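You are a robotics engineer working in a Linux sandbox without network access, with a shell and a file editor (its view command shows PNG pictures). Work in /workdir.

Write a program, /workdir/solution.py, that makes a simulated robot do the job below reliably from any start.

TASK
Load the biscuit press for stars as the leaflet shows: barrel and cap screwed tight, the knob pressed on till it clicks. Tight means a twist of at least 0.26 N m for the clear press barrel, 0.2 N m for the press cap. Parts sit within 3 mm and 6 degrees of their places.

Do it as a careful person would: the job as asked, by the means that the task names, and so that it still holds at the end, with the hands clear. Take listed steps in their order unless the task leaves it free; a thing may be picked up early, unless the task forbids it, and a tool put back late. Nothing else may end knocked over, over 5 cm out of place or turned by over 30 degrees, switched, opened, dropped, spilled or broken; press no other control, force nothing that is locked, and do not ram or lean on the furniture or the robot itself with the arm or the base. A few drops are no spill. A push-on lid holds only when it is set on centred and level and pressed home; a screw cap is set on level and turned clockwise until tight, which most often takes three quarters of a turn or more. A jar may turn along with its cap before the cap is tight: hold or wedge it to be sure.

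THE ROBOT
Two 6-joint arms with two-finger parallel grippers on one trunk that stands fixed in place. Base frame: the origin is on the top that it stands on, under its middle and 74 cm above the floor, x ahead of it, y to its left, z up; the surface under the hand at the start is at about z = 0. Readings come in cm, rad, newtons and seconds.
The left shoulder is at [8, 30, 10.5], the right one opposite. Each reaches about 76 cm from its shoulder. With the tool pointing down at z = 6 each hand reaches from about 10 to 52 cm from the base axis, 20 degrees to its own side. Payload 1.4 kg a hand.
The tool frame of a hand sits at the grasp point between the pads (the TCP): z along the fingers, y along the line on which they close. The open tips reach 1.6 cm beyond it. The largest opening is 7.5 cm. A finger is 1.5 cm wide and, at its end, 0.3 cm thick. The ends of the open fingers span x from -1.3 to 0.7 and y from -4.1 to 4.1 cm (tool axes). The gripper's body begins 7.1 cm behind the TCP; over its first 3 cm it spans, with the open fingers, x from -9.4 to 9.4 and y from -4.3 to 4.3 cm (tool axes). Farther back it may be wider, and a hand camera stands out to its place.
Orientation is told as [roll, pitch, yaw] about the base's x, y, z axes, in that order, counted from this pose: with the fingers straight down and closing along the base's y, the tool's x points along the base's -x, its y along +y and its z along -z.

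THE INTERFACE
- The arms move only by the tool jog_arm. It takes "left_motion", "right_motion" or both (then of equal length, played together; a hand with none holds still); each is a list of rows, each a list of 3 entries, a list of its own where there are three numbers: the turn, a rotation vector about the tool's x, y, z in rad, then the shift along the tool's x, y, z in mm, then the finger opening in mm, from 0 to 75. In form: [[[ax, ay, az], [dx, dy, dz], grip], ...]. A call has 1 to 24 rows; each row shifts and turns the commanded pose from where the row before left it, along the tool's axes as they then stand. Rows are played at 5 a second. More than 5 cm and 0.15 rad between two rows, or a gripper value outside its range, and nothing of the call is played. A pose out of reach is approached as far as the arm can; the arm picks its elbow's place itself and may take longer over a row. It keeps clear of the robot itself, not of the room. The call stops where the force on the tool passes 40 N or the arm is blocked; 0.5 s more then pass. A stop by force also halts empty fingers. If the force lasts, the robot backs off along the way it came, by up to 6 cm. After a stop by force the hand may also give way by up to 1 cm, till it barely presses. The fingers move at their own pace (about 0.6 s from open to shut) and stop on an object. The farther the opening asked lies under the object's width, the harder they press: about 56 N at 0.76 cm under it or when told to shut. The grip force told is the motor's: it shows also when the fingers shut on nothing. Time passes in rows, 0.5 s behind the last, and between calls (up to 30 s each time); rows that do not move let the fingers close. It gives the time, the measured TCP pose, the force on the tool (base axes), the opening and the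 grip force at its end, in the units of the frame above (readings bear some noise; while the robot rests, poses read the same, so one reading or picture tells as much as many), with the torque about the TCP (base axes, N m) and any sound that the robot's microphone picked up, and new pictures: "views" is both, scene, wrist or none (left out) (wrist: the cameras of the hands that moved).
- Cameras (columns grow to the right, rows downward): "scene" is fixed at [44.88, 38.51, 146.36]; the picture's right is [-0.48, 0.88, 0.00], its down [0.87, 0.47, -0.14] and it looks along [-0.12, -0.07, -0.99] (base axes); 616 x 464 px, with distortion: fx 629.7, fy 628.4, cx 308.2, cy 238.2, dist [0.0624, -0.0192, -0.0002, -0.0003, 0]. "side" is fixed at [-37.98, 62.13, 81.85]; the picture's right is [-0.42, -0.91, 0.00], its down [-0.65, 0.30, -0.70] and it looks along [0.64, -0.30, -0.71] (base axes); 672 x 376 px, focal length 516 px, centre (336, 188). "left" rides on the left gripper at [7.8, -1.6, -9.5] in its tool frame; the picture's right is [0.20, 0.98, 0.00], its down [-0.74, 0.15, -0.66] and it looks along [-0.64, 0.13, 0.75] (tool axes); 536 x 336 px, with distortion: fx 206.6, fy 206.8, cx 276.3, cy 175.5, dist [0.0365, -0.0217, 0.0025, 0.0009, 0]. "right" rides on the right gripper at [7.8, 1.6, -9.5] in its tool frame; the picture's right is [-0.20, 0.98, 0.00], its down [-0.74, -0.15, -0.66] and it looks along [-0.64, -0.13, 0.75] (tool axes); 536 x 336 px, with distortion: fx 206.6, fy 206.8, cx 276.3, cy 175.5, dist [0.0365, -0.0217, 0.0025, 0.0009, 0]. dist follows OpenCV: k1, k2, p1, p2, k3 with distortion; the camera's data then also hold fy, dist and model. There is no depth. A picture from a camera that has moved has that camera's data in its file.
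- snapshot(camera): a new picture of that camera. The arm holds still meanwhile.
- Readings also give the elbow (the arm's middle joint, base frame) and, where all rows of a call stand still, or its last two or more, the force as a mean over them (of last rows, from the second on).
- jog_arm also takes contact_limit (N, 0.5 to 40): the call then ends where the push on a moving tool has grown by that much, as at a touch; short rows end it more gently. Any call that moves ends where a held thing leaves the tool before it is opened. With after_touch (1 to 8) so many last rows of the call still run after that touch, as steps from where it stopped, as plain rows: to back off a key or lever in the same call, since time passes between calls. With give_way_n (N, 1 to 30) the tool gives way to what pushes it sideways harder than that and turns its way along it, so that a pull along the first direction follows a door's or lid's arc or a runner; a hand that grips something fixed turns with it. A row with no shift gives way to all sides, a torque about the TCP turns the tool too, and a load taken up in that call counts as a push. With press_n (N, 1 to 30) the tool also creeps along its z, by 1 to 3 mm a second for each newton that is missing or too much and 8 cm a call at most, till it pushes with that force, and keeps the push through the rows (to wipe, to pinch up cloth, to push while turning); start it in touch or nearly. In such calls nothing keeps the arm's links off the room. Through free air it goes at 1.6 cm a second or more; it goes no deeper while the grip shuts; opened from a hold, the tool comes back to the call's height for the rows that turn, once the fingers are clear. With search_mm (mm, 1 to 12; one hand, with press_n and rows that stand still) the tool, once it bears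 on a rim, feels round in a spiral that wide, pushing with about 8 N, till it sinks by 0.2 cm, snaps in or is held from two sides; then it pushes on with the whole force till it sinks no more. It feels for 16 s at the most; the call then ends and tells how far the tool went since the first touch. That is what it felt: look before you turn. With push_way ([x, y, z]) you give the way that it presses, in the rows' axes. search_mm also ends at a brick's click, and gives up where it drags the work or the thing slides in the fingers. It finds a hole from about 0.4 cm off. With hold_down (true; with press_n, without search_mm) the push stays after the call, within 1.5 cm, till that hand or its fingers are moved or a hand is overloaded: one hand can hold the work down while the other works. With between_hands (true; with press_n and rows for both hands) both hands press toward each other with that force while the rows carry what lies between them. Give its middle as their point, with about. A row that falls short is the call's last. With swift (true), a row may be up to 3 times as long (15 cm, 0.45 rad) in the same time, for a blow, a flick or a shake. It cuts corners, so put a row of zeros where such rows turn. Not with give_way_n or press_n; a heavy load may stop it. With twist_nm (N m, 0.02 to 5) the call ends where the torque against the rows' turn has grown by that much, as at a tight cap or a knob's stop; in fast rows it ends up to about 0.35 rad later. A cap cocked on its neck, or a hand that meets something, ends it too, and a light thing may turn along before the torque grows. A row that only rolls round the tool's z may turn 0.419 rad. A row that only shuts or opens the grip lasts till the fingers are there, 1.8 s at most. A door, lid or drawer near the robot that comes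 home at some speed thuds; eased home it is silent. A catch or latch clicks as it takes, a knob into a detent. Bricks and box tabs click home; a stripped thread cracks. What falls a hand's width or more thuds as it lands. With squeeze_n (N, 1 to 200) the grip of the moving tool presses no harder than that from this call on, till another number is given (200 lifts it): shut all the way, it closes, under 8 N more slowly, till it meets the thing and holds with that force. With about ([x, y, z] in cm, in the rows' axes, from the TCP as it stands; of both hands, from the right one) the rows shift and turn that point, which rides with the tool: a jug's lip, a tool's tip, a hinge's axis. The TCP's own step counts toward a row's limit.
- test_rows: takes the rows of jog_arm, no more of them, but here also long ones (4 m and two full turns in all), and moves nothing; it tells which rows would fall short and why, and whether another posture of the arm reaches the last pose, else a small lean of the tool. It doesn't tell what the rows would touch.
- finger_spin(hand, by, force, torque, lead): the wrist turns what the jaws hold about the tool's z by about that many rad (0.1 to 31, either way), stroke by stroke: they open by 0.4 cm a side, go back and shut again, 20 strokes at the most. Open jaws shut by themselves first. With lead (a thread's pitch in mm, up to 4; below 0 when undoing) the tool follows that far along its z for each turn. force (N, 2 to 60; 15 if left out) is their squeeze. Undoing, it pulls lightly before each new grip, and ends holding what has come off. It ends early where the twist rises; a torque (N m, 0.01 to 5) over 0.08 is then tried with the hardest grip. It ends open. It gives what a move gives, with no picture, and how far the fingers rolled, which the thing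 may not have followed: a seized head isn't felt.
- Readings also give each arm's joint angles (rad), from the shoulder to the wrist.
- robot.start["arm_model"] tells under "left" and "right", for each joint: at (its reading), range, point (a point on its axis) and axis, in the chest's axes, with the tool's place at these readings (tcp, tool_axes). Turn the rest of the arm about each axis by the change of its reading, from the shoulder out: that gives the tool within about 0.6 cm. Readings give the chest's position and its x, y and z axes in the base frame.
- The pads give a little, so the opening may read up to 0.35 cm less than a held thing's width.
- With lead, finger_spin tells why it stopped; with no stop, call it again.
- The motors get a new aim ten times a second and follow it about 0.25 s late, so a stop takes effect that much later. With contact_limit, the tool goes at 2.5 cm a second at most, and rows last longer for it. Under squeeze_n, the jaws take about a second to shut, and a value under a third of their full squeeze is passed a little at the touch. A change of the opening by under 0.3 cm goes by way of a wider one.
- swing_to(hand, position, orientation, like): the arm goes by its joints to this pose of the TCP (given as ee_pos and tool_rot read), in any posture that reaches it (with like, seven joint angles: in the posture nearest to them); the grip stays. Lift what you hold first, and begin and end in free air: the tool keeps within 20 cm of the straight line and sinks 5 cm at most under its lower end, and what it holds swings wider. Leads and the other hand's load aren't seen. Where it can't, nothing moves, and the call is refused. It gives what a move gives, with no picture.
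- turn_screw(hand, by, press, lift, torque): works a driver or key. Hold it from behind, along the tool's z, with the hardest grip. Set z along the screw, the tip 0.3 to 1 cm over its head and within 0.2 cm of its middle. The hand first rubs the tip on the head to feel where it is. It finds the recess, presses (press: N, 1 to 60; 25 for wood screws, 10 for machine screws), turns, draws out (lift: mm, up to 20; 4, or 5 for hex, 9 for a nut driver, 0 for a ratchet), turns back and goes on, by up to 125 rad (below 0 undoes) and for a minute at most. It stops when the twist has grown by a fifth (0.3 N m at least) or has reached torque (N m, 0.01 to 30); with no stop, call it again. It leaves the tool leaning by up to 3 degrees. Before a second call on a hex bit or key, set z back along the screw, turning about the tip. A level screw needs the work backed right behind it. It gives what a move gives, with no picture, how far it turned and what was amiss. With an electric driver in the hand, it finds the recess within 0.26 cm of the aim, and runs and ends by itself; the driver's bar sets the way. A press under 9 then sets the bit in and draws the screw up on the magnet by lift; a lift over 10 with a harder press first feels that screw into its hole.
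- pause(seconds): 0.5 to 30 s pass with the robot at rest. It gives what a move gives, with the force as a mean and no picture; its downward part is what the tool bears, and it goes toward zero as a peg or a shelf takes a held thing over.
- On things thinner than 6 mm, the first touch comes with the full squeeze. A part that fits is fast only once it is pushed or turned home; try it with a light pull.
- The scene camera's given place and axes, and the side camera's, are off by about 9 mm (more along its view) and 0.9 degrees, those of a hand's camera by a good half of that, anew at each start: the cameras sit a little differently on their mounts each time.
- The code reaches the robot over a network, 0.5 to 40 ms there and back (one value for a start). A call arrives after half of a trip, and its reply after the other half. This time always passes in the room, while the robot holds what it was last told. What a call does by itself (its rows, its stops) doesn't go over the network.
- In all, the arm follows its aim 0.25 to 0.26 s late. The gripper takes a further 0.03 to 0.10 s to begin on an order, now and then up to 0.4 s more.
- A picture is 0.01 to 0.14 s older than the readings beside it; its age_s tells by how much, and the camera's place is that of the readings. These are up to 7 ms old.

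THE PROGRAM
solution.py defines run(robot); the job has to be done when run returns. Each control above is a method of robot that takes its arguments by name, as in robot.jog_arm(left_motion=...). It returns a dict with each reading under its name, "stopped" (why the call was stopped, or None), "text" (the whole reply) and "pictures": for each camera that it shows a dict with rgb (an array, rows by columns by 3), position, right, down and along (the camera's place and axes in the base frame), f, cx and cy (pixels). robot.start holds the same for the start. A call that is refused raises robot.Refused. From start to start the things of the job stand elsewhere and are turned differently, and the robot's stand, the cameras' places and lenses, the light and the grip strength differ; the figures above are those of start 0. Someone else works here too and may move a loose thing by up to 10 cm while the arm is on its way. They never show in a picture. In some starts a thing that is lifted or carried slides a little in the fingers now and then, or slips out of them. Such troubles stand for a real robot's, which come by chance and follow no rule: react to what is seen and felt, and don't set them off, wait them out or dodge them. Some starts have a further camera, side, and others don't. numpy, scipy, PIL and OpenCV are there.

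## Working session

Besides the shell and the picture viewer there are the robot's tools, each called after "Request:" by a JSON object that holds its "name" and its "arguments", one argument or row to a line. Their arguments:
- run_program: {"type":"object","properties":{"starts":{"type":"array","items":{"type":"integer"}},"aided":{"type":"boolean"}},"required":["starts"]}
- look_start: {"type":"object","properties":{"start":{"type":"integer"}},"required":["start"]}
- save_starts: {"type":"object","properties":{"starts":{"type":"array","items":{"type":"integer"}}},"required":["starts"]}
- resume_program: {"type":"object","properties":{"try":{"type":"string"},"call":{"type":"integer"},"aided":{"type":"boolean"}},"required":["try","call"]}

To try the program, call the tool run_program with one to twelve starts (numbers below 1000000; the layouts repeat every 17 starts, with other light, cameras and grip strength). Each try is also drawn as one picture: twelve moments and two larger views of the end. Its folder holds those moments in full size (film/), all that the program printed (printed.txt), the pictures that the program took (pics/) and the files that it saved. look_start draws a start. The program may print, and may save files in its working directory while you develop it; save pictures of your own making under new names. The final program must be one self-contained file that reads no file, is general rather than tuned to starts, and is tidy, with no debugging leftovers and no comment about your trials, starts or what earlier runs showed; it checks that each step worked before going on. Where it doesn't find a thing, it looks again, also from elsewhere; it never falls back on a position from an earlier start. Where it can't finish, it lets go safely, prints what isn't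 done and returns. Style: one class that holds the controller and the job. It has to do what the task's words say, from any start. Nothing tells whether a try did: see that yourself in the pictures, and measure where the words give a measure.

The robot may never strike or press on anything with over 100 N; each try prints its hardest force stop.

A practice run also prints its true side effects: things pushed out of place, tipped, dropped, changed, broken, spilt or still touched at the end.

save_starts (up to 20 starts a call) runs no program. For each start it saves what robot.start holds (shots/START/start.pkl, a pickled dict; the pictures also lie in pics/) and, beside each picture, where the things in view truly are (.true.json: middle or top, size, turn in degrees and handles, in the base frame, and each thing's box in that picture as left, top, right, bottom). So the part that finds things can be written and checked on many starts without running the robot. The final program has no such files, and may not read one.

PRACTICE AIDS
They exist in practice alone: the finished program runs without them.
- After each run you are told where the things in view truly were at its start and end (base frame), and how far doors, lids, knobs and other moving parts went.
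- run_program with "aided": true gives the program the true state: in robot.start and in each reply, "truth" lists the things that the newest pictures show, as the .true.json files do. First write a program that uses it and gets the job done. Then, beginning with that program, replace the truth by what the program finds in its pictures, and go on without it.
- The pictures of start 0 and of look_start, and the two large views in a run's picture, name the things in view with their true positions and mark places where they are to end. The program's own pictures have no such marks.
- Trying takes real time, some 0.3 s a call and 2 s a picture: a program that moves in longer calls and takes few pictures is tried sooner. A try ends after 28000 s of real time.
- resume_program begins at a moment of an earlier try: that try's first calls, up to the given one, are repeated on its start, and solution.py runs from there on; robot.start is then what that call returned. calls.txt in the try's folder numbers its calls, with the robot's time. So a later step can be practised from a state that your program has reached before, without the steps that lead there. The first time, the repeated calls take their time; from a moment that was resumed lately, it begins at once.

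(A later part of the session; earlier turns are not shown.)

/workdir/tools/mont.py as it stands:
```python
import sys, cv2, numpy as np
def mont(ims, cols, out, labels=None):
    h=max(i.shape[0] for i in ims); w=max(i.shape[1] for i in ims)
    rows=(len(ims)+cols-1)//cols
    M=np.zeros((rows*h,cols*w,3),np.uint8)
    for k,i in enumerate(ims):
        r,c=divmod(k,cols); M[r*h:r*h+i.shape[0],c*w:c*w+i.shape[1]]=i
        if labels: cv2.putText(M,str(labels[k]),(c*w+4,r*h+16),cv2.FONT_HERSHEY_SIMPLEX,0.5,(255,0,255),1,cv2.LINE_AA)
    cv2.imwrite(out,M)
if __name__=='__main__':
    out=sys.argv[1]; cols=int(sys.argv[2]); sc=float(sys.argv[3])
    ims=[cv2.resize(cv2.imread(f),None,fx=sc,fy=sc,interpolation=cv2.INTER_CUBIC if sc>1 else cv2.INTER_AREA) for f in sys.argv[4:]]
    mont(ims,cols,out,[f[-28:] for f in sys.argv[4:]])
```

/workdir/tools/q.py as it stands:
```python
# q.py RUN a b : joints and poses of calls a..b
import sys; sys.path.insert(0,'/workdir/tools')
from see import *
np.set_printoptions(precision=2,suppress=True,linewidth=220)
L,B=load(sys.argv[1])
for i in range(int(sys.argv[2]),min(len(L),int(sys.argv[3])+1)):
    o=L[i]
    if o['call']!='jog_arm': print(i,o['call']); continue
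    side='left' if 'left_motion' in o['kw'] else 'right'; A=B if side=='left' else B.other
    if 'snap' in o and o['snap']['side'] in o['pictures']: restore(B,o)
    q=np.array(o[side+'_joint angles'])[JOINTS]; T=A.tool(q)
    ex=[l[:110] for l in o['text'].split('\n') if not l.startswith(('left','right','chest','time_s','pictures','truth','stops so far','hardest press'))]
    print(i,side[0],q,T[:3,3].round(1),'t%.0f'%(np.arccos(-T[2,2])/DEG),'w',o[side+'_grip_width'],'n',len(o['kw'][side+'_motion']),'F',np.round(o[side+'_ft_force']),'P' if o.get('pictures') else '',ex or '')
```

```bash
cd /workdir; sed -n '/== barrel after/,$p' runs/032_start7/dev.txt | cut -c1-235
```

```text
== barrel after call 90 t=149.5
[96] picked F=[0 0 -2] w=5.05 | barr [26.2 3.2 7.8] t0 d[-0.26 -0.14 -0.10] t2.0 ev0.52 | foot [36.5 32.0 1.6] t0 d[0.28 0.11 -0.01] t0.0
[98] aside F=[-1 -0 -2] w=5.05 | barr [39.3 32.3 10.9] t3 d[0.46 0.04 -0.01] t0.7 ev0.44 | foot [36.5 32.0 1.6] t0 d[0.30 0.11 -0.01] t0.0 ev0.59
[103] lined F=[0 0 0] w=5.05 | barr [36.3 32.1 9.2] t1 d[0.49 0.01 0.02] t1.0 ev0.49 | foot [36.5 32.0 1.6] t0 d[0.26 0.09 -0.01] t0.0 ev0.66
[105] down 0.04 F=[2 -0 5] w=5.05 | barr [36.3 32.2 8.6] t1 d[0.47 0.03 0.05] t0.5 ev0.48 | foot [36.5 32.0 1.6] t0 d[0.26 0.09 -0.01] t0.0 ev0.56
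[107] stays 0.55 follows 0.34 F=[-1 0 -2] w=5.05 | barr [36.4 32.2 11.3] t1 d[0.49 0.07 -0.05] t1.1 ev0.48 | foot [36.5 32.0 1.6] t0 d[0.26 0.09 -0.01] t0.0 ev0.56
[112] lined F=[0 -0 -1] w=5.05 | barr [36.3 32.0 8.9] t1 d[0.47 0.08 -0.08] t0.6 ev0.51 | foot [36.5 32.0 1.6] t0 d[0.26 0.09 -0.01] t0.0 ev0.59
[114] down 0.06 F=[0 -0 6] w=5.05 | barr [36.3 32.0 8.6] t1 d[0.53 0.06 0.03] t0.5 ev0.52 | foot [36.5 32.0 1.6] t0 d[0.25 0.09 -0.01] t0.0 ev0.59
[116] stays 0.56 follows 0.36 F=[-1 -0 -3] w=5.05 | barr [36.6 32.0 11.1] t1 d[0.51 0.03 -0.04] t1.0 ev0.52 | foot [36.5 32.0 1.6] t0 d[0.25 0.09 -0.01] t0.0 ev0.59
[119] lined F=[2 -0 -0] w=5.05 | barr [36.3 32.0 9.1] t1 d[0.44 0.06 -0.03] t0.8 ev0.49 | foot [36.5 32.0 1.6] t0 d[0.25 0.09 -0.01] t0.0 ev0.61
[121] down 0.08 F=[1 -0 6] w=5.05 | barr [36.3 32.0 8.6] t2 d[0.48 0.11 0.02] t0.4 ev0.50 | foot [36.5 32.0 1.6] t0 d[0.25 0.09 -0.01] t0.0 ev0.58
[123] stays 0.51 follows 0.36 F=[-2 0 -3] w=5.05 | barr [36.4 32.2 11.1] t1 d[0.52 0.04 -0.08] t0.9 ev0.50 | foot [36.5 32.0 1.6] t0 d[0.25 0.09 -0.01] t0.0 ev0.58
[137] lined F=[1 -0 -0] w=5.05 | barr [36.3 32.0 9.0] t1 d[0.47 0.07 -0.04] t0.8 ev0.50 | foot [36.5 32.0 1.6] t0 d[0.24 0.09 -0.00] t0.0 ev0.61
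[139] down 0.08 F=[0 0 6] w=5.05 | barr [36.2 32.0 8.7] t1 d[0.51 0.06 -0.08] t0.6 ev0.50 | foot [36.5 32.0 1.6] t0 d[0.24 0.09 -0.00] t0.0 ev0.58
[141] stays 0.57 follows 0.35 F=[-1 -0 -2] w=5.05 | barr [36.2 31.9 11.1] t1 d[0.57 0.03 -0.02] t0.8 ev0.50 | foot [36.5 32.0 1.6] t0 d[0.24 0.09 -0.00] t0.0 ev0.58
[155] lined F=[1 0 -2] w=5.05 | barr [36.3 32.0 9.0] t1 d[0.45 0.08 -0.04] t1.0 ev0.52 | foot [36.5 32.0 1.6] t0 d[0.24 0.10 -0.00] t0.0 ev0.61
[157] down 0.08 F=[1 0 8] w=5.05 | barr [36.2 32.0 8.7] t2 d[0.45 0.06 -0.09] t0.4 ev0.50 | foot [36.5 32.0 1.6] t0 d[0.24 0.10 -0.00] t0.0 ev0.63
[159] stays 0.56 follows 0.35 F=[-0 -1 -0] w=5.05 | barr [36.1 32.0 11.2] t2 d[0.49 0.06 -0.13] t0.4 ev0.50 | foot [36.5 32.0 1.6] t0 d[0.24 0.10 -0.00] t0.0 ev0.63
[159] FAILED the barrel does not fit on the foot F=[-0 -1 -0] w=5.05 | barr [36.1 32.0 11.2] t2 d[0.49 0.06 -0.13] t0.4 ev0.50 | foot [36.5 32.0 1.6] t0 d[0.24 0.10 -0.00] t0.0 ev0.63
[160] find foot 0.43 [36.73 32.06  1.6 ] [36.5, 32.0, 1.6]
[163] aside F=[1 -1 -0] w=5.05 | barr [39.0 32.1 11.2] t2 d[0.53 0.01 -0.07] t0.1 ev0.49 | foot [36.5 32.0 1.6] t0 d[0.27 0.10 0.00] t0.0 ev0.66
[183] lined F=[0 -1 -0] w=5.05 | barr [36.3 32.0 9.2] t1 d[0.45 0.09 0.01] t1.2 ev0.49 | foot [36.5 32.0 1.6] t0 d[0.24 0.09 0.00] t0.0 ev0.62
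[185] down 0.04 F=[-0 0 5] w=5.05 | barr [36.0 32.1 8.7] t2 d[0.51 0.09 -0.03] t0.2 ev0.48 | foot [36.5 32.0 1.6] t0 d[0.23 0.09 0.00] t0.0 ev0.64
[187] stays 0.56 follows 0.33 F=[-2 0 -2] w=5.05 | barr [35.9 32.0 11.2] t2 d[0.48 0.09 -0.06] t0.3 ev0.48 | foot [36.5 32.0 1.6] t0 d[0.23 0.09 0.00] t0.0 ev0.64
[207] lined F=[-1 0 -1] w=5.05 | barr [36.2 32.0 8.9] t1 d[0.51 0.09 -0.01] t0.8 ev0.51 | foot [36.5 32.0 1.6] t0 d[0.22 0.09 0.01] t0.0 ev0.57
[209] down 0.06 F=[-0 0 6] w=5.05 | barr [36.1 32.0 8.7] t2 d[0.51 0.13 -0.06] t0.3 ev0.49 | foot [36.5 32.0 1.6] t0 d[0.22 0.09 0.00] t0.0 ev0.61
[211] stays 0.54 follows 0.38 F=[-1 -0 -2] w=5.05 | barr [36.1 32.0 10.9] t2 d[0.43 0.09 -0.08] t0.3 ev0.49 | foot [36.5 32.0 1.6] t0 d[0.22 0.09 0.00] t0.0 ev0.61
[220] lined F=[0 1 -1] w=5.05 | barr [36.1 32.1 8.9] t1 d[0.53 0.02 0.03] t0.9 ev0.52 | foot [36.5 32.0 1.6] t0 d[0.21 0.08 0.01] t0.0 ev0.56
[222] down 0.09 F=[0 1 6] w=5.05 | barr [36.1 32.0 8.7] t2 d[0.53 0.04 -0.08] t0.4 ev0.50 | foot [36.5 32.0 1.6] t0 d[0.21 0.09 0.01] t0.0 ev0.59
[224] stays 0.55 follows 0.35 F=[-1 -1 -3] w=5.05 | barr [35.9 31.9 11.1] t2 d[0.55 0.02 -0.05] t0.2 ev0.50 | foot [36.4 31.9 1.6] t0 d[0.31 0.19 0.01] t0.0 ev0.59
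[239] lined F=[1 1 -1] w=5.05 | barr [36.1 32.1 8.9] t1 d[0.52 0.05 0.01] t0.8 ev0.50 | foot [36.4 31.9 1.6] t0 d[0.29 0.18 0.01] t0.0 ev0.55
[241] down 0.04 F=[0 0 6] w=5.05 | barr [36.0 32.0 8.7] t2 d[0.56 0.04 -0.03] t0.4 ev0.50 | foot [36.4 31.9 1.6] t0 d[0.29 0.18 0.01] t0.0 ev0.58
[243] stays 0.56 follows 0.33 F=[-1 0 -2] w=5.05 | barr [36.0 31.8 11.1] t1 d[0.52 0.07 -0.12] t0.6 ev0.50 | foot [36.4 31.9 1.6] t0 d[0.29 0.18 0.01] t0.0 ev0.58
[253] lined F=[2 1 -0] w=5.05 | barr [36.1 32.0 9.0] t1 d[0.53 0.07 -0.02] t1.0 ev0.52 | foot [36.4 31.9 1.6] t0 d[0.28 0.18 0.01] t0.0 ev0.55
[255] down 0.01 F=[0 0 6] w=5.05 | barr [36.0 32.1 8.7] t2 d[0.49 0.13 0.01] t0.4 ev0.49 | foot [36.4 31.9 1.6] t0 d[0.28 0.18 0.01] t0.0 ev0.63
[257] stays 0.53 follows 0.36 F=[-2 0 -2] w=5.05 | barr [35.7 32.0 11.0] t2 d[0.47 0.17 -0.10] t0.1 ev0.49 | foot [36.4 31.9 1.6] t0 d[0.28 0.18 0.01] t0.0 ev0.63
[257] FAILED the barrel does not fit on the foot F=[-2 0 -2] w=5.05 | barr [35.7 32.0 11.0] t2 d[0.47 0.17 -0.10] t0.1 ev0.49 | foot [36.4 31.9 1.6] t0 d[0.28 0.18 0.01] t0.0 ev0.63
[258] find foot 0.45 [36.54 31.9   1.6 ] [36.4, 31.9, 1.6]
[261] aside F=[0 -0 -1] w=5.05 | barr [38.6 31.7 11.1] t2 d[0.54 0.07 -0.02] t0.5 ev0.46 | foot [36.4 31.9 1.6] t0 d[0.26 0.12 0.00] t0.0 ev0.59
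[275] lined F=[-0 -0 -1] w=5.05 | barr [36.1 32.0 9.2] t1 d[0.53 0.06 -0.05] t1.1 ev0.49 | foot [36.4 31.9 1.6] t0 d[0.23 0.13 0.01] t0.0 ev0.61
[277] down 0.20 F=[0 -0 5] w=5.05 | barr [36.3 31.9 8.5] t1 d[0.60 0.01 0.01] t1.0 ev0.52 | foot [36.2 31.9 1.7] t1 d[0.42 0.13 -0.09] t0.0 ev0.61
[279] stays 0.34 follows 0.56 F=[-1 1 -3] w=5.05 | barr [36.2 31.9 11.0] t1 d[0.56 -0.01 -0.04] t0.8 ev0.52 | foot [36.1 31.9 4.1] t1 d[0.52 0.13 -2.49] t0.0 ev0.61
[280] back F=[0 -1 0] w=5.05 | barr [36.2 31.8 8.5] t1 d[0.48 0.06 0.02] t1.1 ev0.51 | foot [36.1 31.8 1.6] t1 d[0.27 0.16 0.01] t0.0 ev0.63
== barrel_on after call 280 t=314.0
[282] turned 1.7 F=[-1 -0 10] w=5.05
[291] turned 3.3 F=[-2 -1 10] w=5.07
[300] turned 3.3 F=[-2 1 9] w=4.98
[308] turned 3.2 F=[-2 -1 10] w=5.07
[317] turned 3.3 F=[-2 -2 9] w=5.06
[326] turned 3.3 F=[-2 -2 10] w=5.06
[334] turned 1.6 F=[-1 -1 10] w=5.05
== barrel_screwed after call 335 t=427.2
[339] stays 0.38 follows 0.56 F=[-1 -0 -2] w=5.05 | foot [35.8 32.3 3.7] t2 d[0.22 0.24 0.02] t1.4 ev0.64
[340] lifted F=[-1 -0 -2] w=5.05 | barr [35.9 32.3 10.0] t2 d[0.18 0.13 0.16] t1.2 ev0.69 | foot [35.8 32.3 3.7] t2 d[0.19 0.11 0.04] t1.2 ev0.68
[341] there F=[0 1 -1] w=5.05 | foot [31.3 17.9 21.0] t31 d[-0.10 0.25 0.11] t31.4 ev0.66
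[346] holding F=[-0 -1 -0] w=5.92 R
[354] twists [0.16 0.24 0.28 0.39 0.5  0.53 0.67] F=[2 -2 1] w=5.05
[357] twisted F=[2 -2 1] w=5.05 | foot [31.2 18.4 20.7] t30 d[0.19 -0.08 0.50] t31.2 ev0.64
[361] put F=[-0 -1 4] w=5.05
== dough after call 363 t=461.4
[372] picked F=[-1 0 -2] w=3.68 | doug [58.4 1.8 6.3] t1 d[-0.45 -0.48 0.16] t0.3 ev0.75 | foot [26.8 5.6 1.6] t0 d[-0.44 0.20 -0.00] t0.0
[376] put F=[-1 0 4] w=3.65
[385] picked F=[0 1 -2] w=3.67 | doug [19.6 13.5 6.8] t1 d[-0.35 0.43 0.10] t0.5 ev0.82 | foot [26.8 5.6 1.6] t0 d[-0.39 0.20 -0.01] t0.0
[387] aside F=[-0 1 -2] w=3.66 | doug [28.6 3.5 20.3] t2 d[-0.54 0.24 0.14] t0.4 ev0.65 | foot [26.8 5.6 1.6] t0 d[-0.32 0.11 -0.01] t0.0
[393] lined F=[0 -1 -1] w=3.66 | doug [26.8 5.7 18.3] t1 d[-0.39 0.24 0.03] t1.1 ev0.65 | foot [26.8 5.6 1.6] t0 d[-0.37 0.19 -0.01] t0.0
[395] down 1.13 F=[1 -1 -1] w=3.66 | doug [26.9 5.5 16.7] t1 d[-0.45 0.34 0.13] t0.2 ev0.64 | foot [26.8 5.6 1.6] t0 d[-0.38 0.20 -0.01] t0.0
[396] in F=[1 -2 -1] w=3.66 | doug [26.7 5.6 11.2] t1 d[-0.54 0.26 0.14] t0.3 ev0.68 | foot [26.8 5.6 1.6] t0 d[-0.40 0.20 -0.01] t0.0 ev0.63
[398] left F=[-1 0 -0] w=5.29 | doug [26.8 5.5 6.5] t0 d[-0.43 0.42 -0.01] t0.0 | foot [26.8 5.6 1.6] t0 d[-0.43 0.32 -0.01] t0.0
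== plunger after call 398 t=511.2
[405] picked F=[-0 0 -1] w=0.9 | plun [32.4 20.5 7.2] t0 d[-0.04 0.16 0.12] t0.2 ev0.99 | foot [26.8 5.6 1.6] t0 d[-0.38 0.24 -0.01] t0.0 ev0.59
[407] aside F=[0 1 -1] w=0.9 | plun [28.7 3.3 20.2] t1 d[-0.42 0.12 0.15] t0.7 ev0.81 | foot [26.8 5.6 1.6] t0 d[-0.37 0.23 -0.01] t0.0
[412] lined F=[0 -1 0] w=0.9 | plun [26.8 5.7 18.5] t1 d[-0.47 0.23 0.22] t1.1 ev0.92 | foot [26.8 5.6 1.6] t0 d[-0.40 0.23 -0.01] t0.0
[414] down 1.29 F=[1 -1 1] w=0.9 | plun [26.8 5.6 17.0] t1 d[-0.40 0.21 0.11] t0.3 ev0.73 | foot [26.8 5.6 1.6] t0 d[-0.39 0.23 -0.01] t0.0
[415] in F=[1 -1 -1] w=0.9 | plun [26.7 5.6 16.0] t0 d[-0.33 0.21 0.09] t0.4 ev0.78 | foot [26.8 5.6 1.6] t0 d[-0.40 0.23 -0.01] t0.0 ev0.47
[417] left F=[-1 -0 -2] w=2.5 | plun [26.8 5.6 15.9] t0 d[-0.45 0.23 0.10] t0.2 ev0.48 | foot [26.8 5.6 1.6] t0 d[-0.42 0.24 -0.01] t0.0
== cap after call 417 t=535.8
[426] picked F=[-0 0 -2] w=5.76 | cap [23.5 30.9 3.6] t1 d[0.14 0.51 0.09] t0.6 ev0.63 | foot [26.8 5.6 1.6] t0 d[-0.44 0.24 -0.00] t0.0 ev0.45
[428] aside F=[-0 1 -1] w=5.76 | cap [28.5 3.2 24.9] t0 d[-0.54 0.21 0.15] t0.7 ev0.62 | foot [26.8 5.6 1.6] t0 d[-0.43 0.22 -0.00] t0.0
[438] lined F=[0 1 -1] w=5.76 | cap [26.7 5.6 21.2] t1 d[-0.42 0.27 0.05] t1.4 ev0.68 | foot [26.8 5.6 1.6] t0 d[-0.45 0.25 0.00] t0.0
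[440] down 2.52 F=[0 0 1] w=5.76 | cap [26.7 5.6 19.7] t1 d[-0.41 0.24 0.07] t0.1 ev0.64 | foot [26.8 5.6 1.6] t0 d[-0.46 0.25 0.00] t0.0
[443] lined F=[2 -2 2] w=5.76 | cap [26.7 5.7 15.3] t1 d[-0.43 0.22 0.02] t0.9 ev0.63 | foot [26.8 5.6 1.6] t0 d[-0.48 0.26 0.00] t0.0
[445] down 0.59 F=[1 -1 3] w=5.76 | cap [26.8 5.6 14.2] t0 d[-0.46 0.23 0.06] t0.5 ev0.61 | foot [26.8 5.6 1.6] t0 d[-0.49 0.27 0.00] t0.0 ev0.54
== cap_on after call 445 t=567.9
[447] turned 1.3 F=[-2 0 8] w=5.76
[458] turned 2.8 F=[-2 1 9] w=5.82
[466] turned 2.7 F=[-3 -1 9] w=5.83
[474] turned 2.7 F=[-3 -1 8] w=5.8
[484] turned 2.8 F=[-1 0 8] w=5.81
[492] turned 2.8 F=[-2 0 8] w=5.85
[502] turned 2.9 F=[-2 0 9] w=5.81
[510] turned 1.6 F=[-0 -1 9] w=5.85
== cap_screwed after call 511 t=695.5
[515] stays 0.36 follows 0.49 F=[-1 1 -4] w=5.85 | foot [27.0 7.1 3.2] t2 d[-0.38 0.25 0.03] t2.1 ev0.61
[516] lifted F=[-1 1 -4] w=5.85 | cap [27.3 6.8 15.2] t2 d[-0.41 0.13 0.10] t2.1 ev0.64 | foot [27.0 7.1 3.2] t2 d[-0.42 0.20 0.06] t2.1 ev0.60
[517] there F=[-0 -1 -4] w=5.85 | foot [30.2 18.8 19.2] t28 d[-0.12 0.22 0.11] t28.1 ev0.58
[522] holding F=[-2 -2 -0] w=5.85 R
[536] twists [0.07 0.13 0.15 0.2  0.22 0.22 0.22 0.32 0.3  0.32 0.48 0.57 0.67] F=[2 -1 -2] w=5.85
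[539] twisted F=[2 -1 -2] w=5.85 | foot [29.4 19.4 18.4] t26 d[0.53 -0.22 0.45] t27.6 ev0.60
[543] put F=[-0 0 4] w=5.85
== sleeve after call 545 t=736.5
[554] picked F=[0 -0 -1] w=1.85 | slee [31.4 26.5 3.5] t0 d[0.11 0.24 -0.06] t2.2 ev0.60 | foot [23.9 9.1 1.6] t0 d[-0.32 0.26 -0.00] t0.0
[556] FAILED the sleeve slipped out of the fingers F=[0 1 -0] w=0.0 ['stopped in row 9 (left hand): the held thing left the tool; the commanded pose is now the measured one'] | foot [23.9 9.1 1.6] t0 d[-0.32 0.26 -0.00] t0.0
[558] find foot 0.22 [24.73 -3.75  3.63] [23.9, 9.1, 1.6]
[562] find foot 0.53 [23.66  9.32  1.59] [23.9, 9.1, 1.6]
[562] find sleeve 0.41 [30.26 21.85  1.  ] [30.4, 21.7, 1.0]
[566] find sleeve 0.56 [30.53 21.94  1.  ] [30.4, 21.7, 1.0]
[572] picked F=[0 -0 -1] w=1.9 | slee [30.3 21.7 3.3] t90 d[0.01 0.17 -0.03] t89.2 ev0.66 | foot [23.9 9.1 1.6] t0 d[-0.30 0.27 -0.04] t0.0 ev0.59
   test_rows: left hand would fall short: row 6 (row 6: joint 4 at its end (1 is at the shoulder); short by 8.8 cm and 0.384 rad; another posture of the arm reaches the last pose)
[574] FAILED the sleeve slipped out of the fingers F=[-0 -1 -1] w=0.09 ['stopped in row 12 (left hand): the held thing left the tool; the commanded pose is now the measured one'] | foot [23.9 9.1 1.6] t0 d[-0.30 0.27 -0.04] t0.0 ev0.59
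[576] find foot 0.00  [23.9, 9.1, 1.6]
[580] find foot 0.53 [23.66  9.31  1.59] [23.9, 9.1, 1.6]
[580] find sleeve 0.18 [44.8 28.4  1. ] [28.3, 30.3, 1.0]
[584] find sleeve 0.59 [28.49 30.53  1.  ] [28.3, 30.3, 1.0]
[592] picked F=[1 -0 -1] w=1.87 | slee [28.5 30.3 3.3] t90 d[0.18 0.22 -0.06] t90.0 ev0.41 | foot [23.9 9.1 1.6] t0 d[-0.27 0.28 -0.02] t0.0 ev0.51
[596] put F=[-0 0 5] w=1.87
[607] picked F=[-1 -0 -0] w=1.87 | slee [28.8 31.3 3.3] t91 d[0.18 0.23 0.03] t88.8 ev0.49 | foot [23.9 9.1 1.6] t0 d[-0.26 0.29 -0.02] t0.0
[611] put F=[-1 0 2] w=1.87
[619] picked F=[0 -0 -0] w=1.89 | slee [29.1 27.3 3.4] t91 d[0.11 0.29 -0.10] t88.2 ev0.52 | foot [23.9 9.1 1.6] t0 d[-0.27 0.28 -0.02] t0.0
[623] put F=[0 0 3] w=1.89
[632] picked F=[-0 -1 -1] w=1.86 | slee [26.6 34.0 3.2] t90 d[0.25 0.32 -0.16] t89.1 ev0.53 | foot [23.9 9.1 1.6] t0 d[-0.26 0.28 -0.02] t0.0
[634] FAILED the sleeve slipped out of the fingers F=[1 0 0] w=0.0 ['stopped in row 1 (left hand): the held thing left the tool; the commanded pose is now the measured one'] | foot [23.9 9.1 1.6] t0 d[-0.26 0.28 -0.02] t0.0
[636] find foot 0.10 [70.4 17.6  1.6] [23.9, 9.1, 1.6]
[640] find foot 0.52 [23.63  9.29  1.59] [23.9, 9.1, 1.6]
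[640] find sleeve 0.17 [44.8 29.2  1. ] [27.5, 34.2, 1.0]
[644] find sleeve 0.59 [27.6  34.58  1.  ] [27.5, 34.2, 1.0]
[653] picked F=[0 0 -1] w=1.89 | slee [27.8 34.2 3.3] t91 d[0.13 0.33 0.07] t88.3 ev0.54 | foot [23.9 9.1 1.6] t0 d[-0.26 0.20 -0.01] t0.0
[657] put F=[1 0 4] w=1.89
[665] picked F=[0 1 -0] w=1.9 | slee [28.0 27.5 3.2] t91 d[0.08 0.34 -0.07] t88.5 ev0.49 | foot [23.9 9.1 1.6] t0 d[-0.29 0.25 -0.01] t0.0
[669] put F=[1 -0 2] w=1.9
[679] picked F=[0 0 -1] w=1.9 | slee [28.1 31.3 2.9] t90 d[0.06 0.21 0.06] t89.1 ev0.51 | foot [23.9 9.1 1.6] t0 d[-0.30 0.25 -0.01] t0.0
[683] put F=[3 -1 6] w=1.9
[700] picked F=[-0 0 -2] w=1.85 | slee [27.7 31.4 3.0] t90 d[0.14 0.22 -0.05] t89.7 ev0.51 | foot [23.9 9.1 1.6] t0 d[-0.31 0.26 -0.01] t0.0
[704] put F=[1 0 3] w=1.85
[706] FAILED no room to take the sleeve F=[0 -0 -1] w=3.46 | foot [23.9 9.1 1.6] t0 d[-0.30 0.26 -0.01] t0.0
[708] find foot 0.07 [71.2 14.   1.6] [23.9, 9.1, 1.6]
[712] find foot 0.55 [23.58  9.28  1.6 ] [23.9, 9.1, 1.6]
[712] find sleeve 0.19 [44.4 22.   1. ] [27.6, 31.3, 1.0]
[716] find sleeve 0.59 [27.69 31.6   1.  ] [27.6, 31.3, 1.0]
[731] picked F=[0 0 -0] w=1.86 | slee [28.5 31.3 3.2] t91 d[0.22 0.30 -0.03] t90.8 ev0.79 | foot [23.9 9.1 1.6] t0 d[-0.29 0.21 -0.01] t0.0
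   test_rows: left hand would fall short: row 6 (row 6: joint 4 at its end (1 is at the shoulder); short by 12.2 cm and 0.471 rad; another posture of the arm reaches the last pose)
[735] put F=[-0 -0 8] w=1.86
[751] picked F=[0 -0 -1] w=1.87 | slee [27.5 27.4 3.3] t90 d[0.10 0.21 0.09] t86.3 ev0.54 | foot [23.9 9.1 1.6] t0 d[-0.32 0.22 -0.01] t0.0
[755] put F=[-1 -0 1] w=1.87
[768] picked F=[-1 -1 -1] w=1.88 | slee [27.7 31.2 3.2] t90 d[0.14 0.31 0.07] t88.5 ev0.54 | foot [23.9 9.1 1.6] t0 d[-0.32 0.22 -0.01] t0.0
[772] put F=[-1 -1 1] w=1.88
[781] picked F=[-1 -0 -1] w=1.86 | slee [27.9 31.3 3.0] t90 d[0.10 0.25 0.08] t88.1 ev0.53 | foot [23.9 9.1 1.6] t0 d[-0.32 0.22 -0.01] t0.0
[785] put F=[1 -0 4] w=1.86
[787] FAILED no room to take the sleeve F=[-0 -1 -1] w=3.47 | foot [23.9 9.1 1.6] t0 d[-0.31 0.22 -0.01] t0.0
[789] find foot 0.00  [23.9, 9.1, 1.6]
[793] find foot 0.55 [23.57  9.31  1.6 ] [23.9, 9.1, 1.6]
[793] find sleeve 0.23 [45.28 21.62  1.  ] [27.7, 31.3, 1.0]
[797] find sleeve 0.59 [27.8  31.55  1.  ] [27.7, 31.3, 1.0]
[810] picked F=[0 0 -2] w=1.89 | slee [27.6 31.2 3.3] t90 d[0.22 0.25 -0.05] t89.5 ev0.67 | foot [23.9 9.1 1.6] t0 d[-0.27 0.21 -0.00] t0.0
   test_rows: left hand would fall short: row 6 (row 6: joint 4 at its end (1 is at the shoulder); short by 8.7 cm and 0.349 rad; another posture of the arm reaches the last pose)
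[814] put F=[-0 0 6] w=1.89
[826] picked F=[1 1 -1] w=1.87 | slee [27.8 27.2 3.3] t90 d[-0.02 0.26 0.05] t85.6 ev0.49 | foot [23.9 9.1 1.6] t0 d[-0.28 0.22 -0.01] t0.0
[830] put F=[-1 -0 2] w=1.87
[846] picked F=[-0 0 -2] w=1.91 | slee [27.9 31.1 3.3] t91 d[0.13 0.26 0.07] t87.7 ev0.52 | foot [23.9 9.1 1.6] t0 d[-0.29 0.22 -0.01] t0.0
[850] put F=[-0 -1 3] w=1.91
[863] picked F=[0 0 -1] w=1.89 | slee [28.0 28.1 3.2] t91 d[0.02 0.26 0.05] t87.9 ev0.51 | foot [23.9 9.1 1.6] t0 d[-0.32 0.24 -0.01] t0.0
[867] put F=[0 -1 4] w=1.89
[869] FAILED no room to take the sleeve F=[-0 -0 -0] w=3.47 | foot [23.9 9.1 1.6] t0 d[-0.32 0.25 -0.01] t0.0 ev0.75
```

```bash
cd /workdir; python3 tools/see.py runs/032_start0 2 4 18,20,88,90,165,167,264,266 140,40,400,260; cp out/m.png out/m0.png; python3 tools/see.py runs/032_start7 3 4 103,105,107,277 190,40,330,220; cp out/m.png out/m1.png;  python3 tools/see.py runs/032_start7 3 4 103,105,107,277 190,40,330,220 raw; python3 - <<'E'
import cv2,numpy as np
cv2.imwrite('/workdir/out/m1.png',np.vstack([cv2.imread('/workdir/out/m1.png'),cv2.imread('/workdir/out/m.png')]))
E
python3 tools/q.py runs/032_start7 548 556;python3 tools/q.py runs/032_start7 569 574; python3 tools/q.py runs/032_start7 629 634
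```

```text
548 l [ 0.12 -0.22  2.39  0.57  1.57 -0.03] [31.  27.   4.2] t27 w 4.75 n 3 F [-1.  0. -0.] P 
549 l [ 0.12 -0.18  2.45  0.47  1.57 -0.03] [31.1 27.1  2.1] t27 w 4.75 n 4 F [-0.  0.  1.] P 
550 l [ 0.12 -0.18  2.45  0.47  1.58 -0.03] [31. 27.  2.] t26 w 4.75 n 1 F [ 1. -0.  0.]  
551 l [ 0.12 -0.18  2.45  0.47  1.57 -0.03] [31.  27.   1.9] t26 w 4.75 n 1 F [ 1. -1.  1.]  
552 l [ 0.13 -0.19  2.46  0.47  1.57 -0.03] [31.  26.8  2. ] t27 w 4.75 n 1 F [ 2. -0. -0.]  
553 l [ 0.13 -0.19  2.46  0.46  1.58 -0.03] [31.  26.8  2. ] t27 w 1.89 n 1 F [ 0. -0.  0.]  
554 l [ 0.13 -0.23  2.39  0.57  1.58 -0.03] [31.  26.8  4.4] t27 w 1.85 n 3 F [ 0. -0. -1.] P 
555 test_rows
556 l [ 0.58 -0.11  1.73  1.08  1.55 -0.06] [30.3 12.9 18.3] t28 w 0.0 n 12 F [ 0.  1. -0.] P ['stopped in row 9 (left hand): the held thing left the tool; the commanded pose is now the measured one']
569 l [ 0.33  0.1   2.05  0.96  1.6  -0.09] [29.6 22.5  4.1] t5 w 4.72 n 3 F [-0.  1.  0.] P 
570 l [ 0.34  0.14  2.12  0.86  1.59 -0.09] [29.5 22.3  1.7] t5 w 4.72 n 4 F [0. 0. 1.] P 
571 l [ 0.34  0.14  2.12  0.86  1.59 -0.09] [29.4 22.4  1.5] t5 w 1.9 n 1 F [ 0. -0.  0.]  
572 l [ 0.33  0.1   2.06  0.96  1.59 -0.09] [29.4 22.4  4. ] t5 w 1.9 n 4 F [ 0. -0. -1.] P 
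573 test_rows
574 l [-0.08 -0.14  2.31  1.06  1.52 -1.81] [26.9 35.1  3.6] t5 w 0.09 n 12 F [-0. -1. -1.] P ['stopped in row 12 (left hand): the held thing left the tool; the commanded pose is now the measured one']
629 l [-0.18  0.49  1.81  1.33  1.6   0.06] [27.2 34.5  2. ] t25 w 4.78 n 4 F [-1.  0.  1.] P 
630 l [-0.18  0.49  1.81  1.32  1.61  0.06] [27.3 34.5  1.9] t24 w 4.78 n 1 F [-1. -0.  1.]  
631 l [-0.18  0.5   1.82  1.32  1.61  0.06] [27.3 34.4  1.7] t25 w 1.88 n 1 F [0. 0. 1.]  
632 l [-0.18  0.46  1.77  1.4   1.61  0.06] [27.5 34.4  3.9] t24 w 1.86 n 3 F [-0. -1. -1.] P 
633 test_rows
634 l [-0.17  0.46  1.76  1.4   1.61  0.06] [27.6 34.4  4. ] t24 w 0.0 n 4 F [1. 0. 0.] P ['stopped in row 1 (left hand): the held thing left the tool; the commanded pose is now the measured one']
```

View /workdir/out/m0.png

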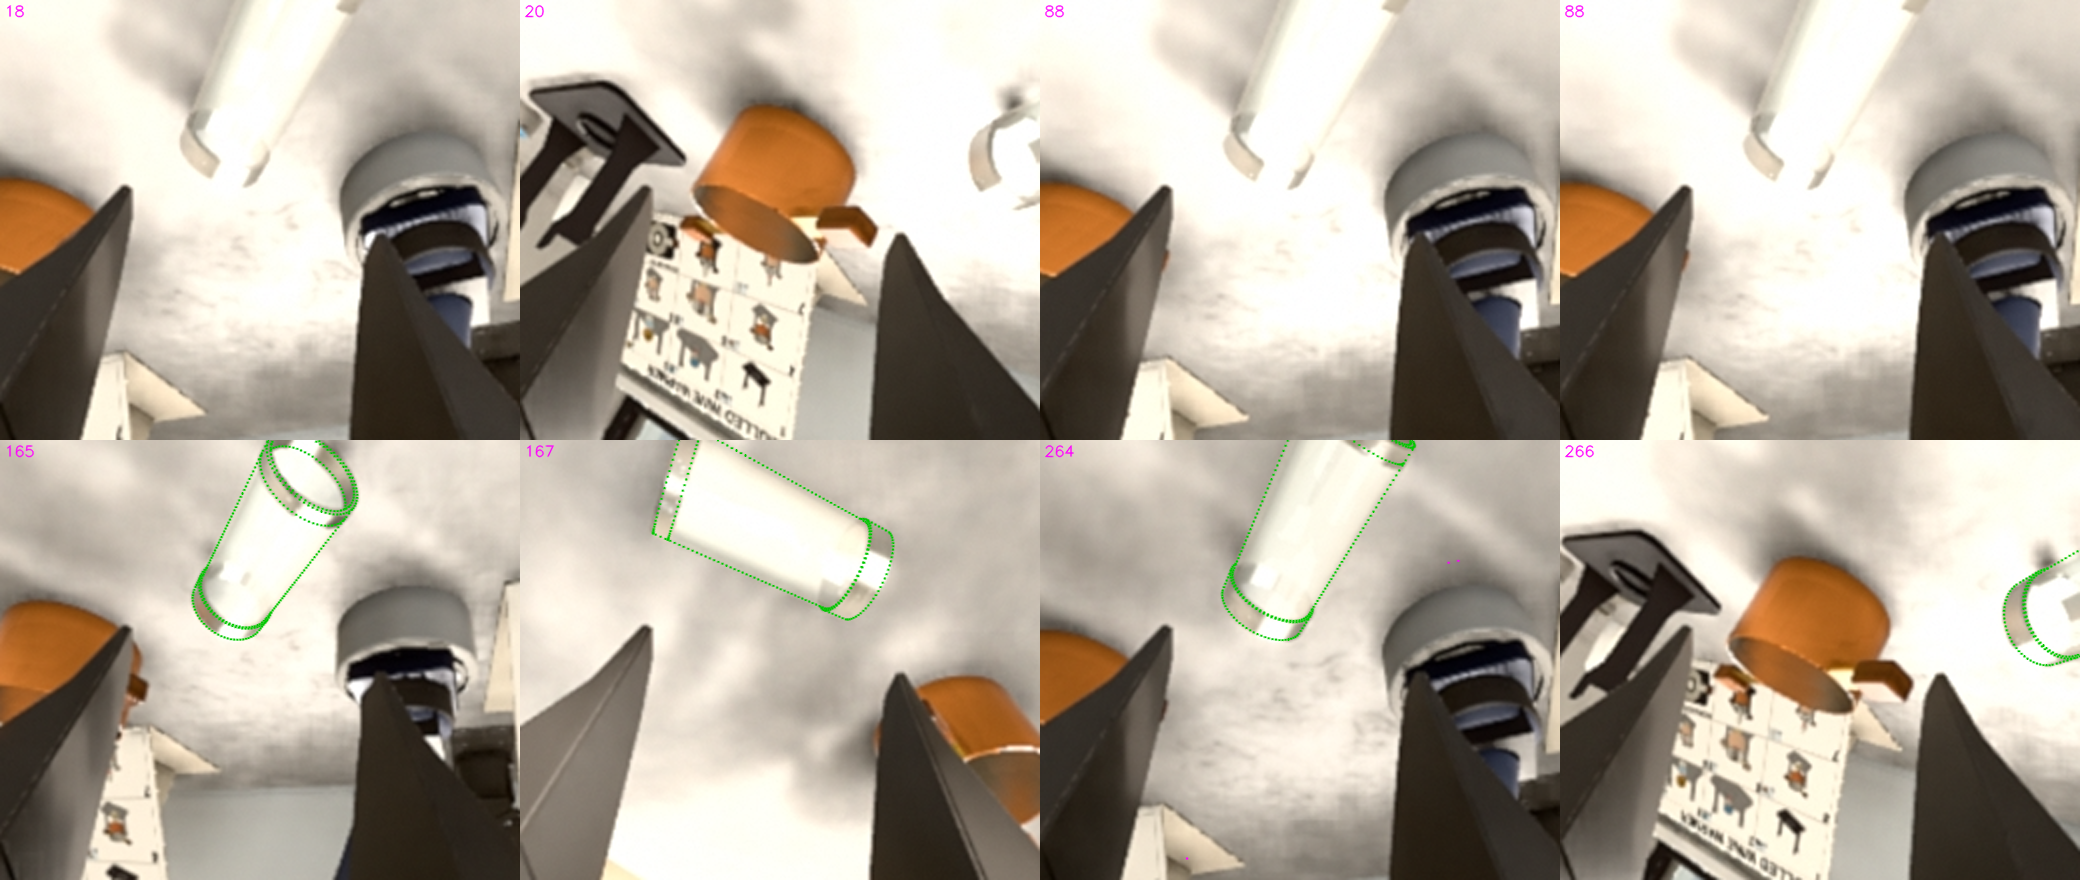

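View /workdir/out/m1.png

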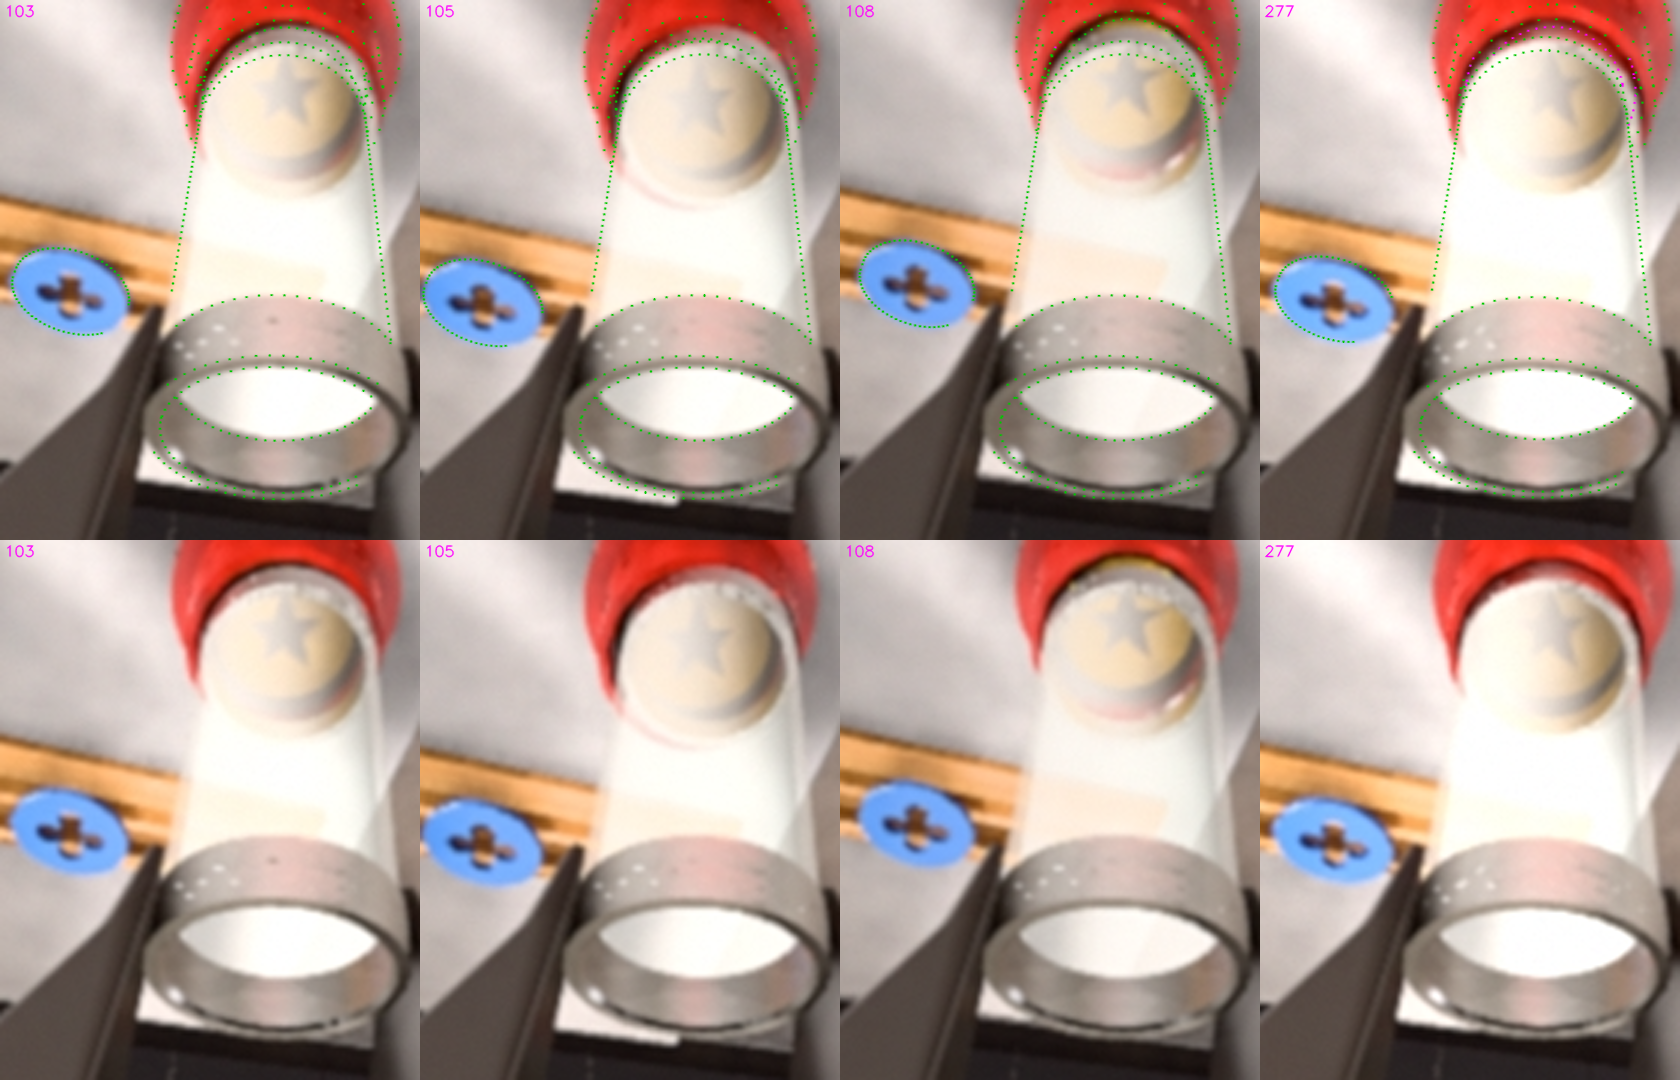

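```bash
cd /workdir; python3 tools/see.py runs/032_start0 6 2 167,264 160,0,340,150; cp out/m.png out/m0.png; python3 tools/see.py runs/032_start0 6 2 167,264 160,0,340,150 raw; python3 - <<'E'
import cv2,numpy as np
cv2.imwrite('/workdir/out/m0.png',np.vstack([cv2.imread('/workdir/out/m0.png'),cv2.imread('/workdir/out/m.png')]))
E
python3 tools/see.py runs/032_start7 5 4 92,94,96,98 190,30,330,220; cp out/m.png out/m1.png;  python3 tools/see.py runs/032_start7 5 4 92,94,96,98 190,30,330,220 raw; python3 - <<'E'
import cv2,numpy as np
im=np.vstack([cv2.imread('/workdir/out/m1.png'),cv2.imread('/workdir/out/m.png')])
cv2.imwrite('/workdir/out/m1.png',cv2.resize(im,None,fx=.75,fy=.75,interpolation=cv2.INTER_AREA))
E
```

```text
(no output)
```

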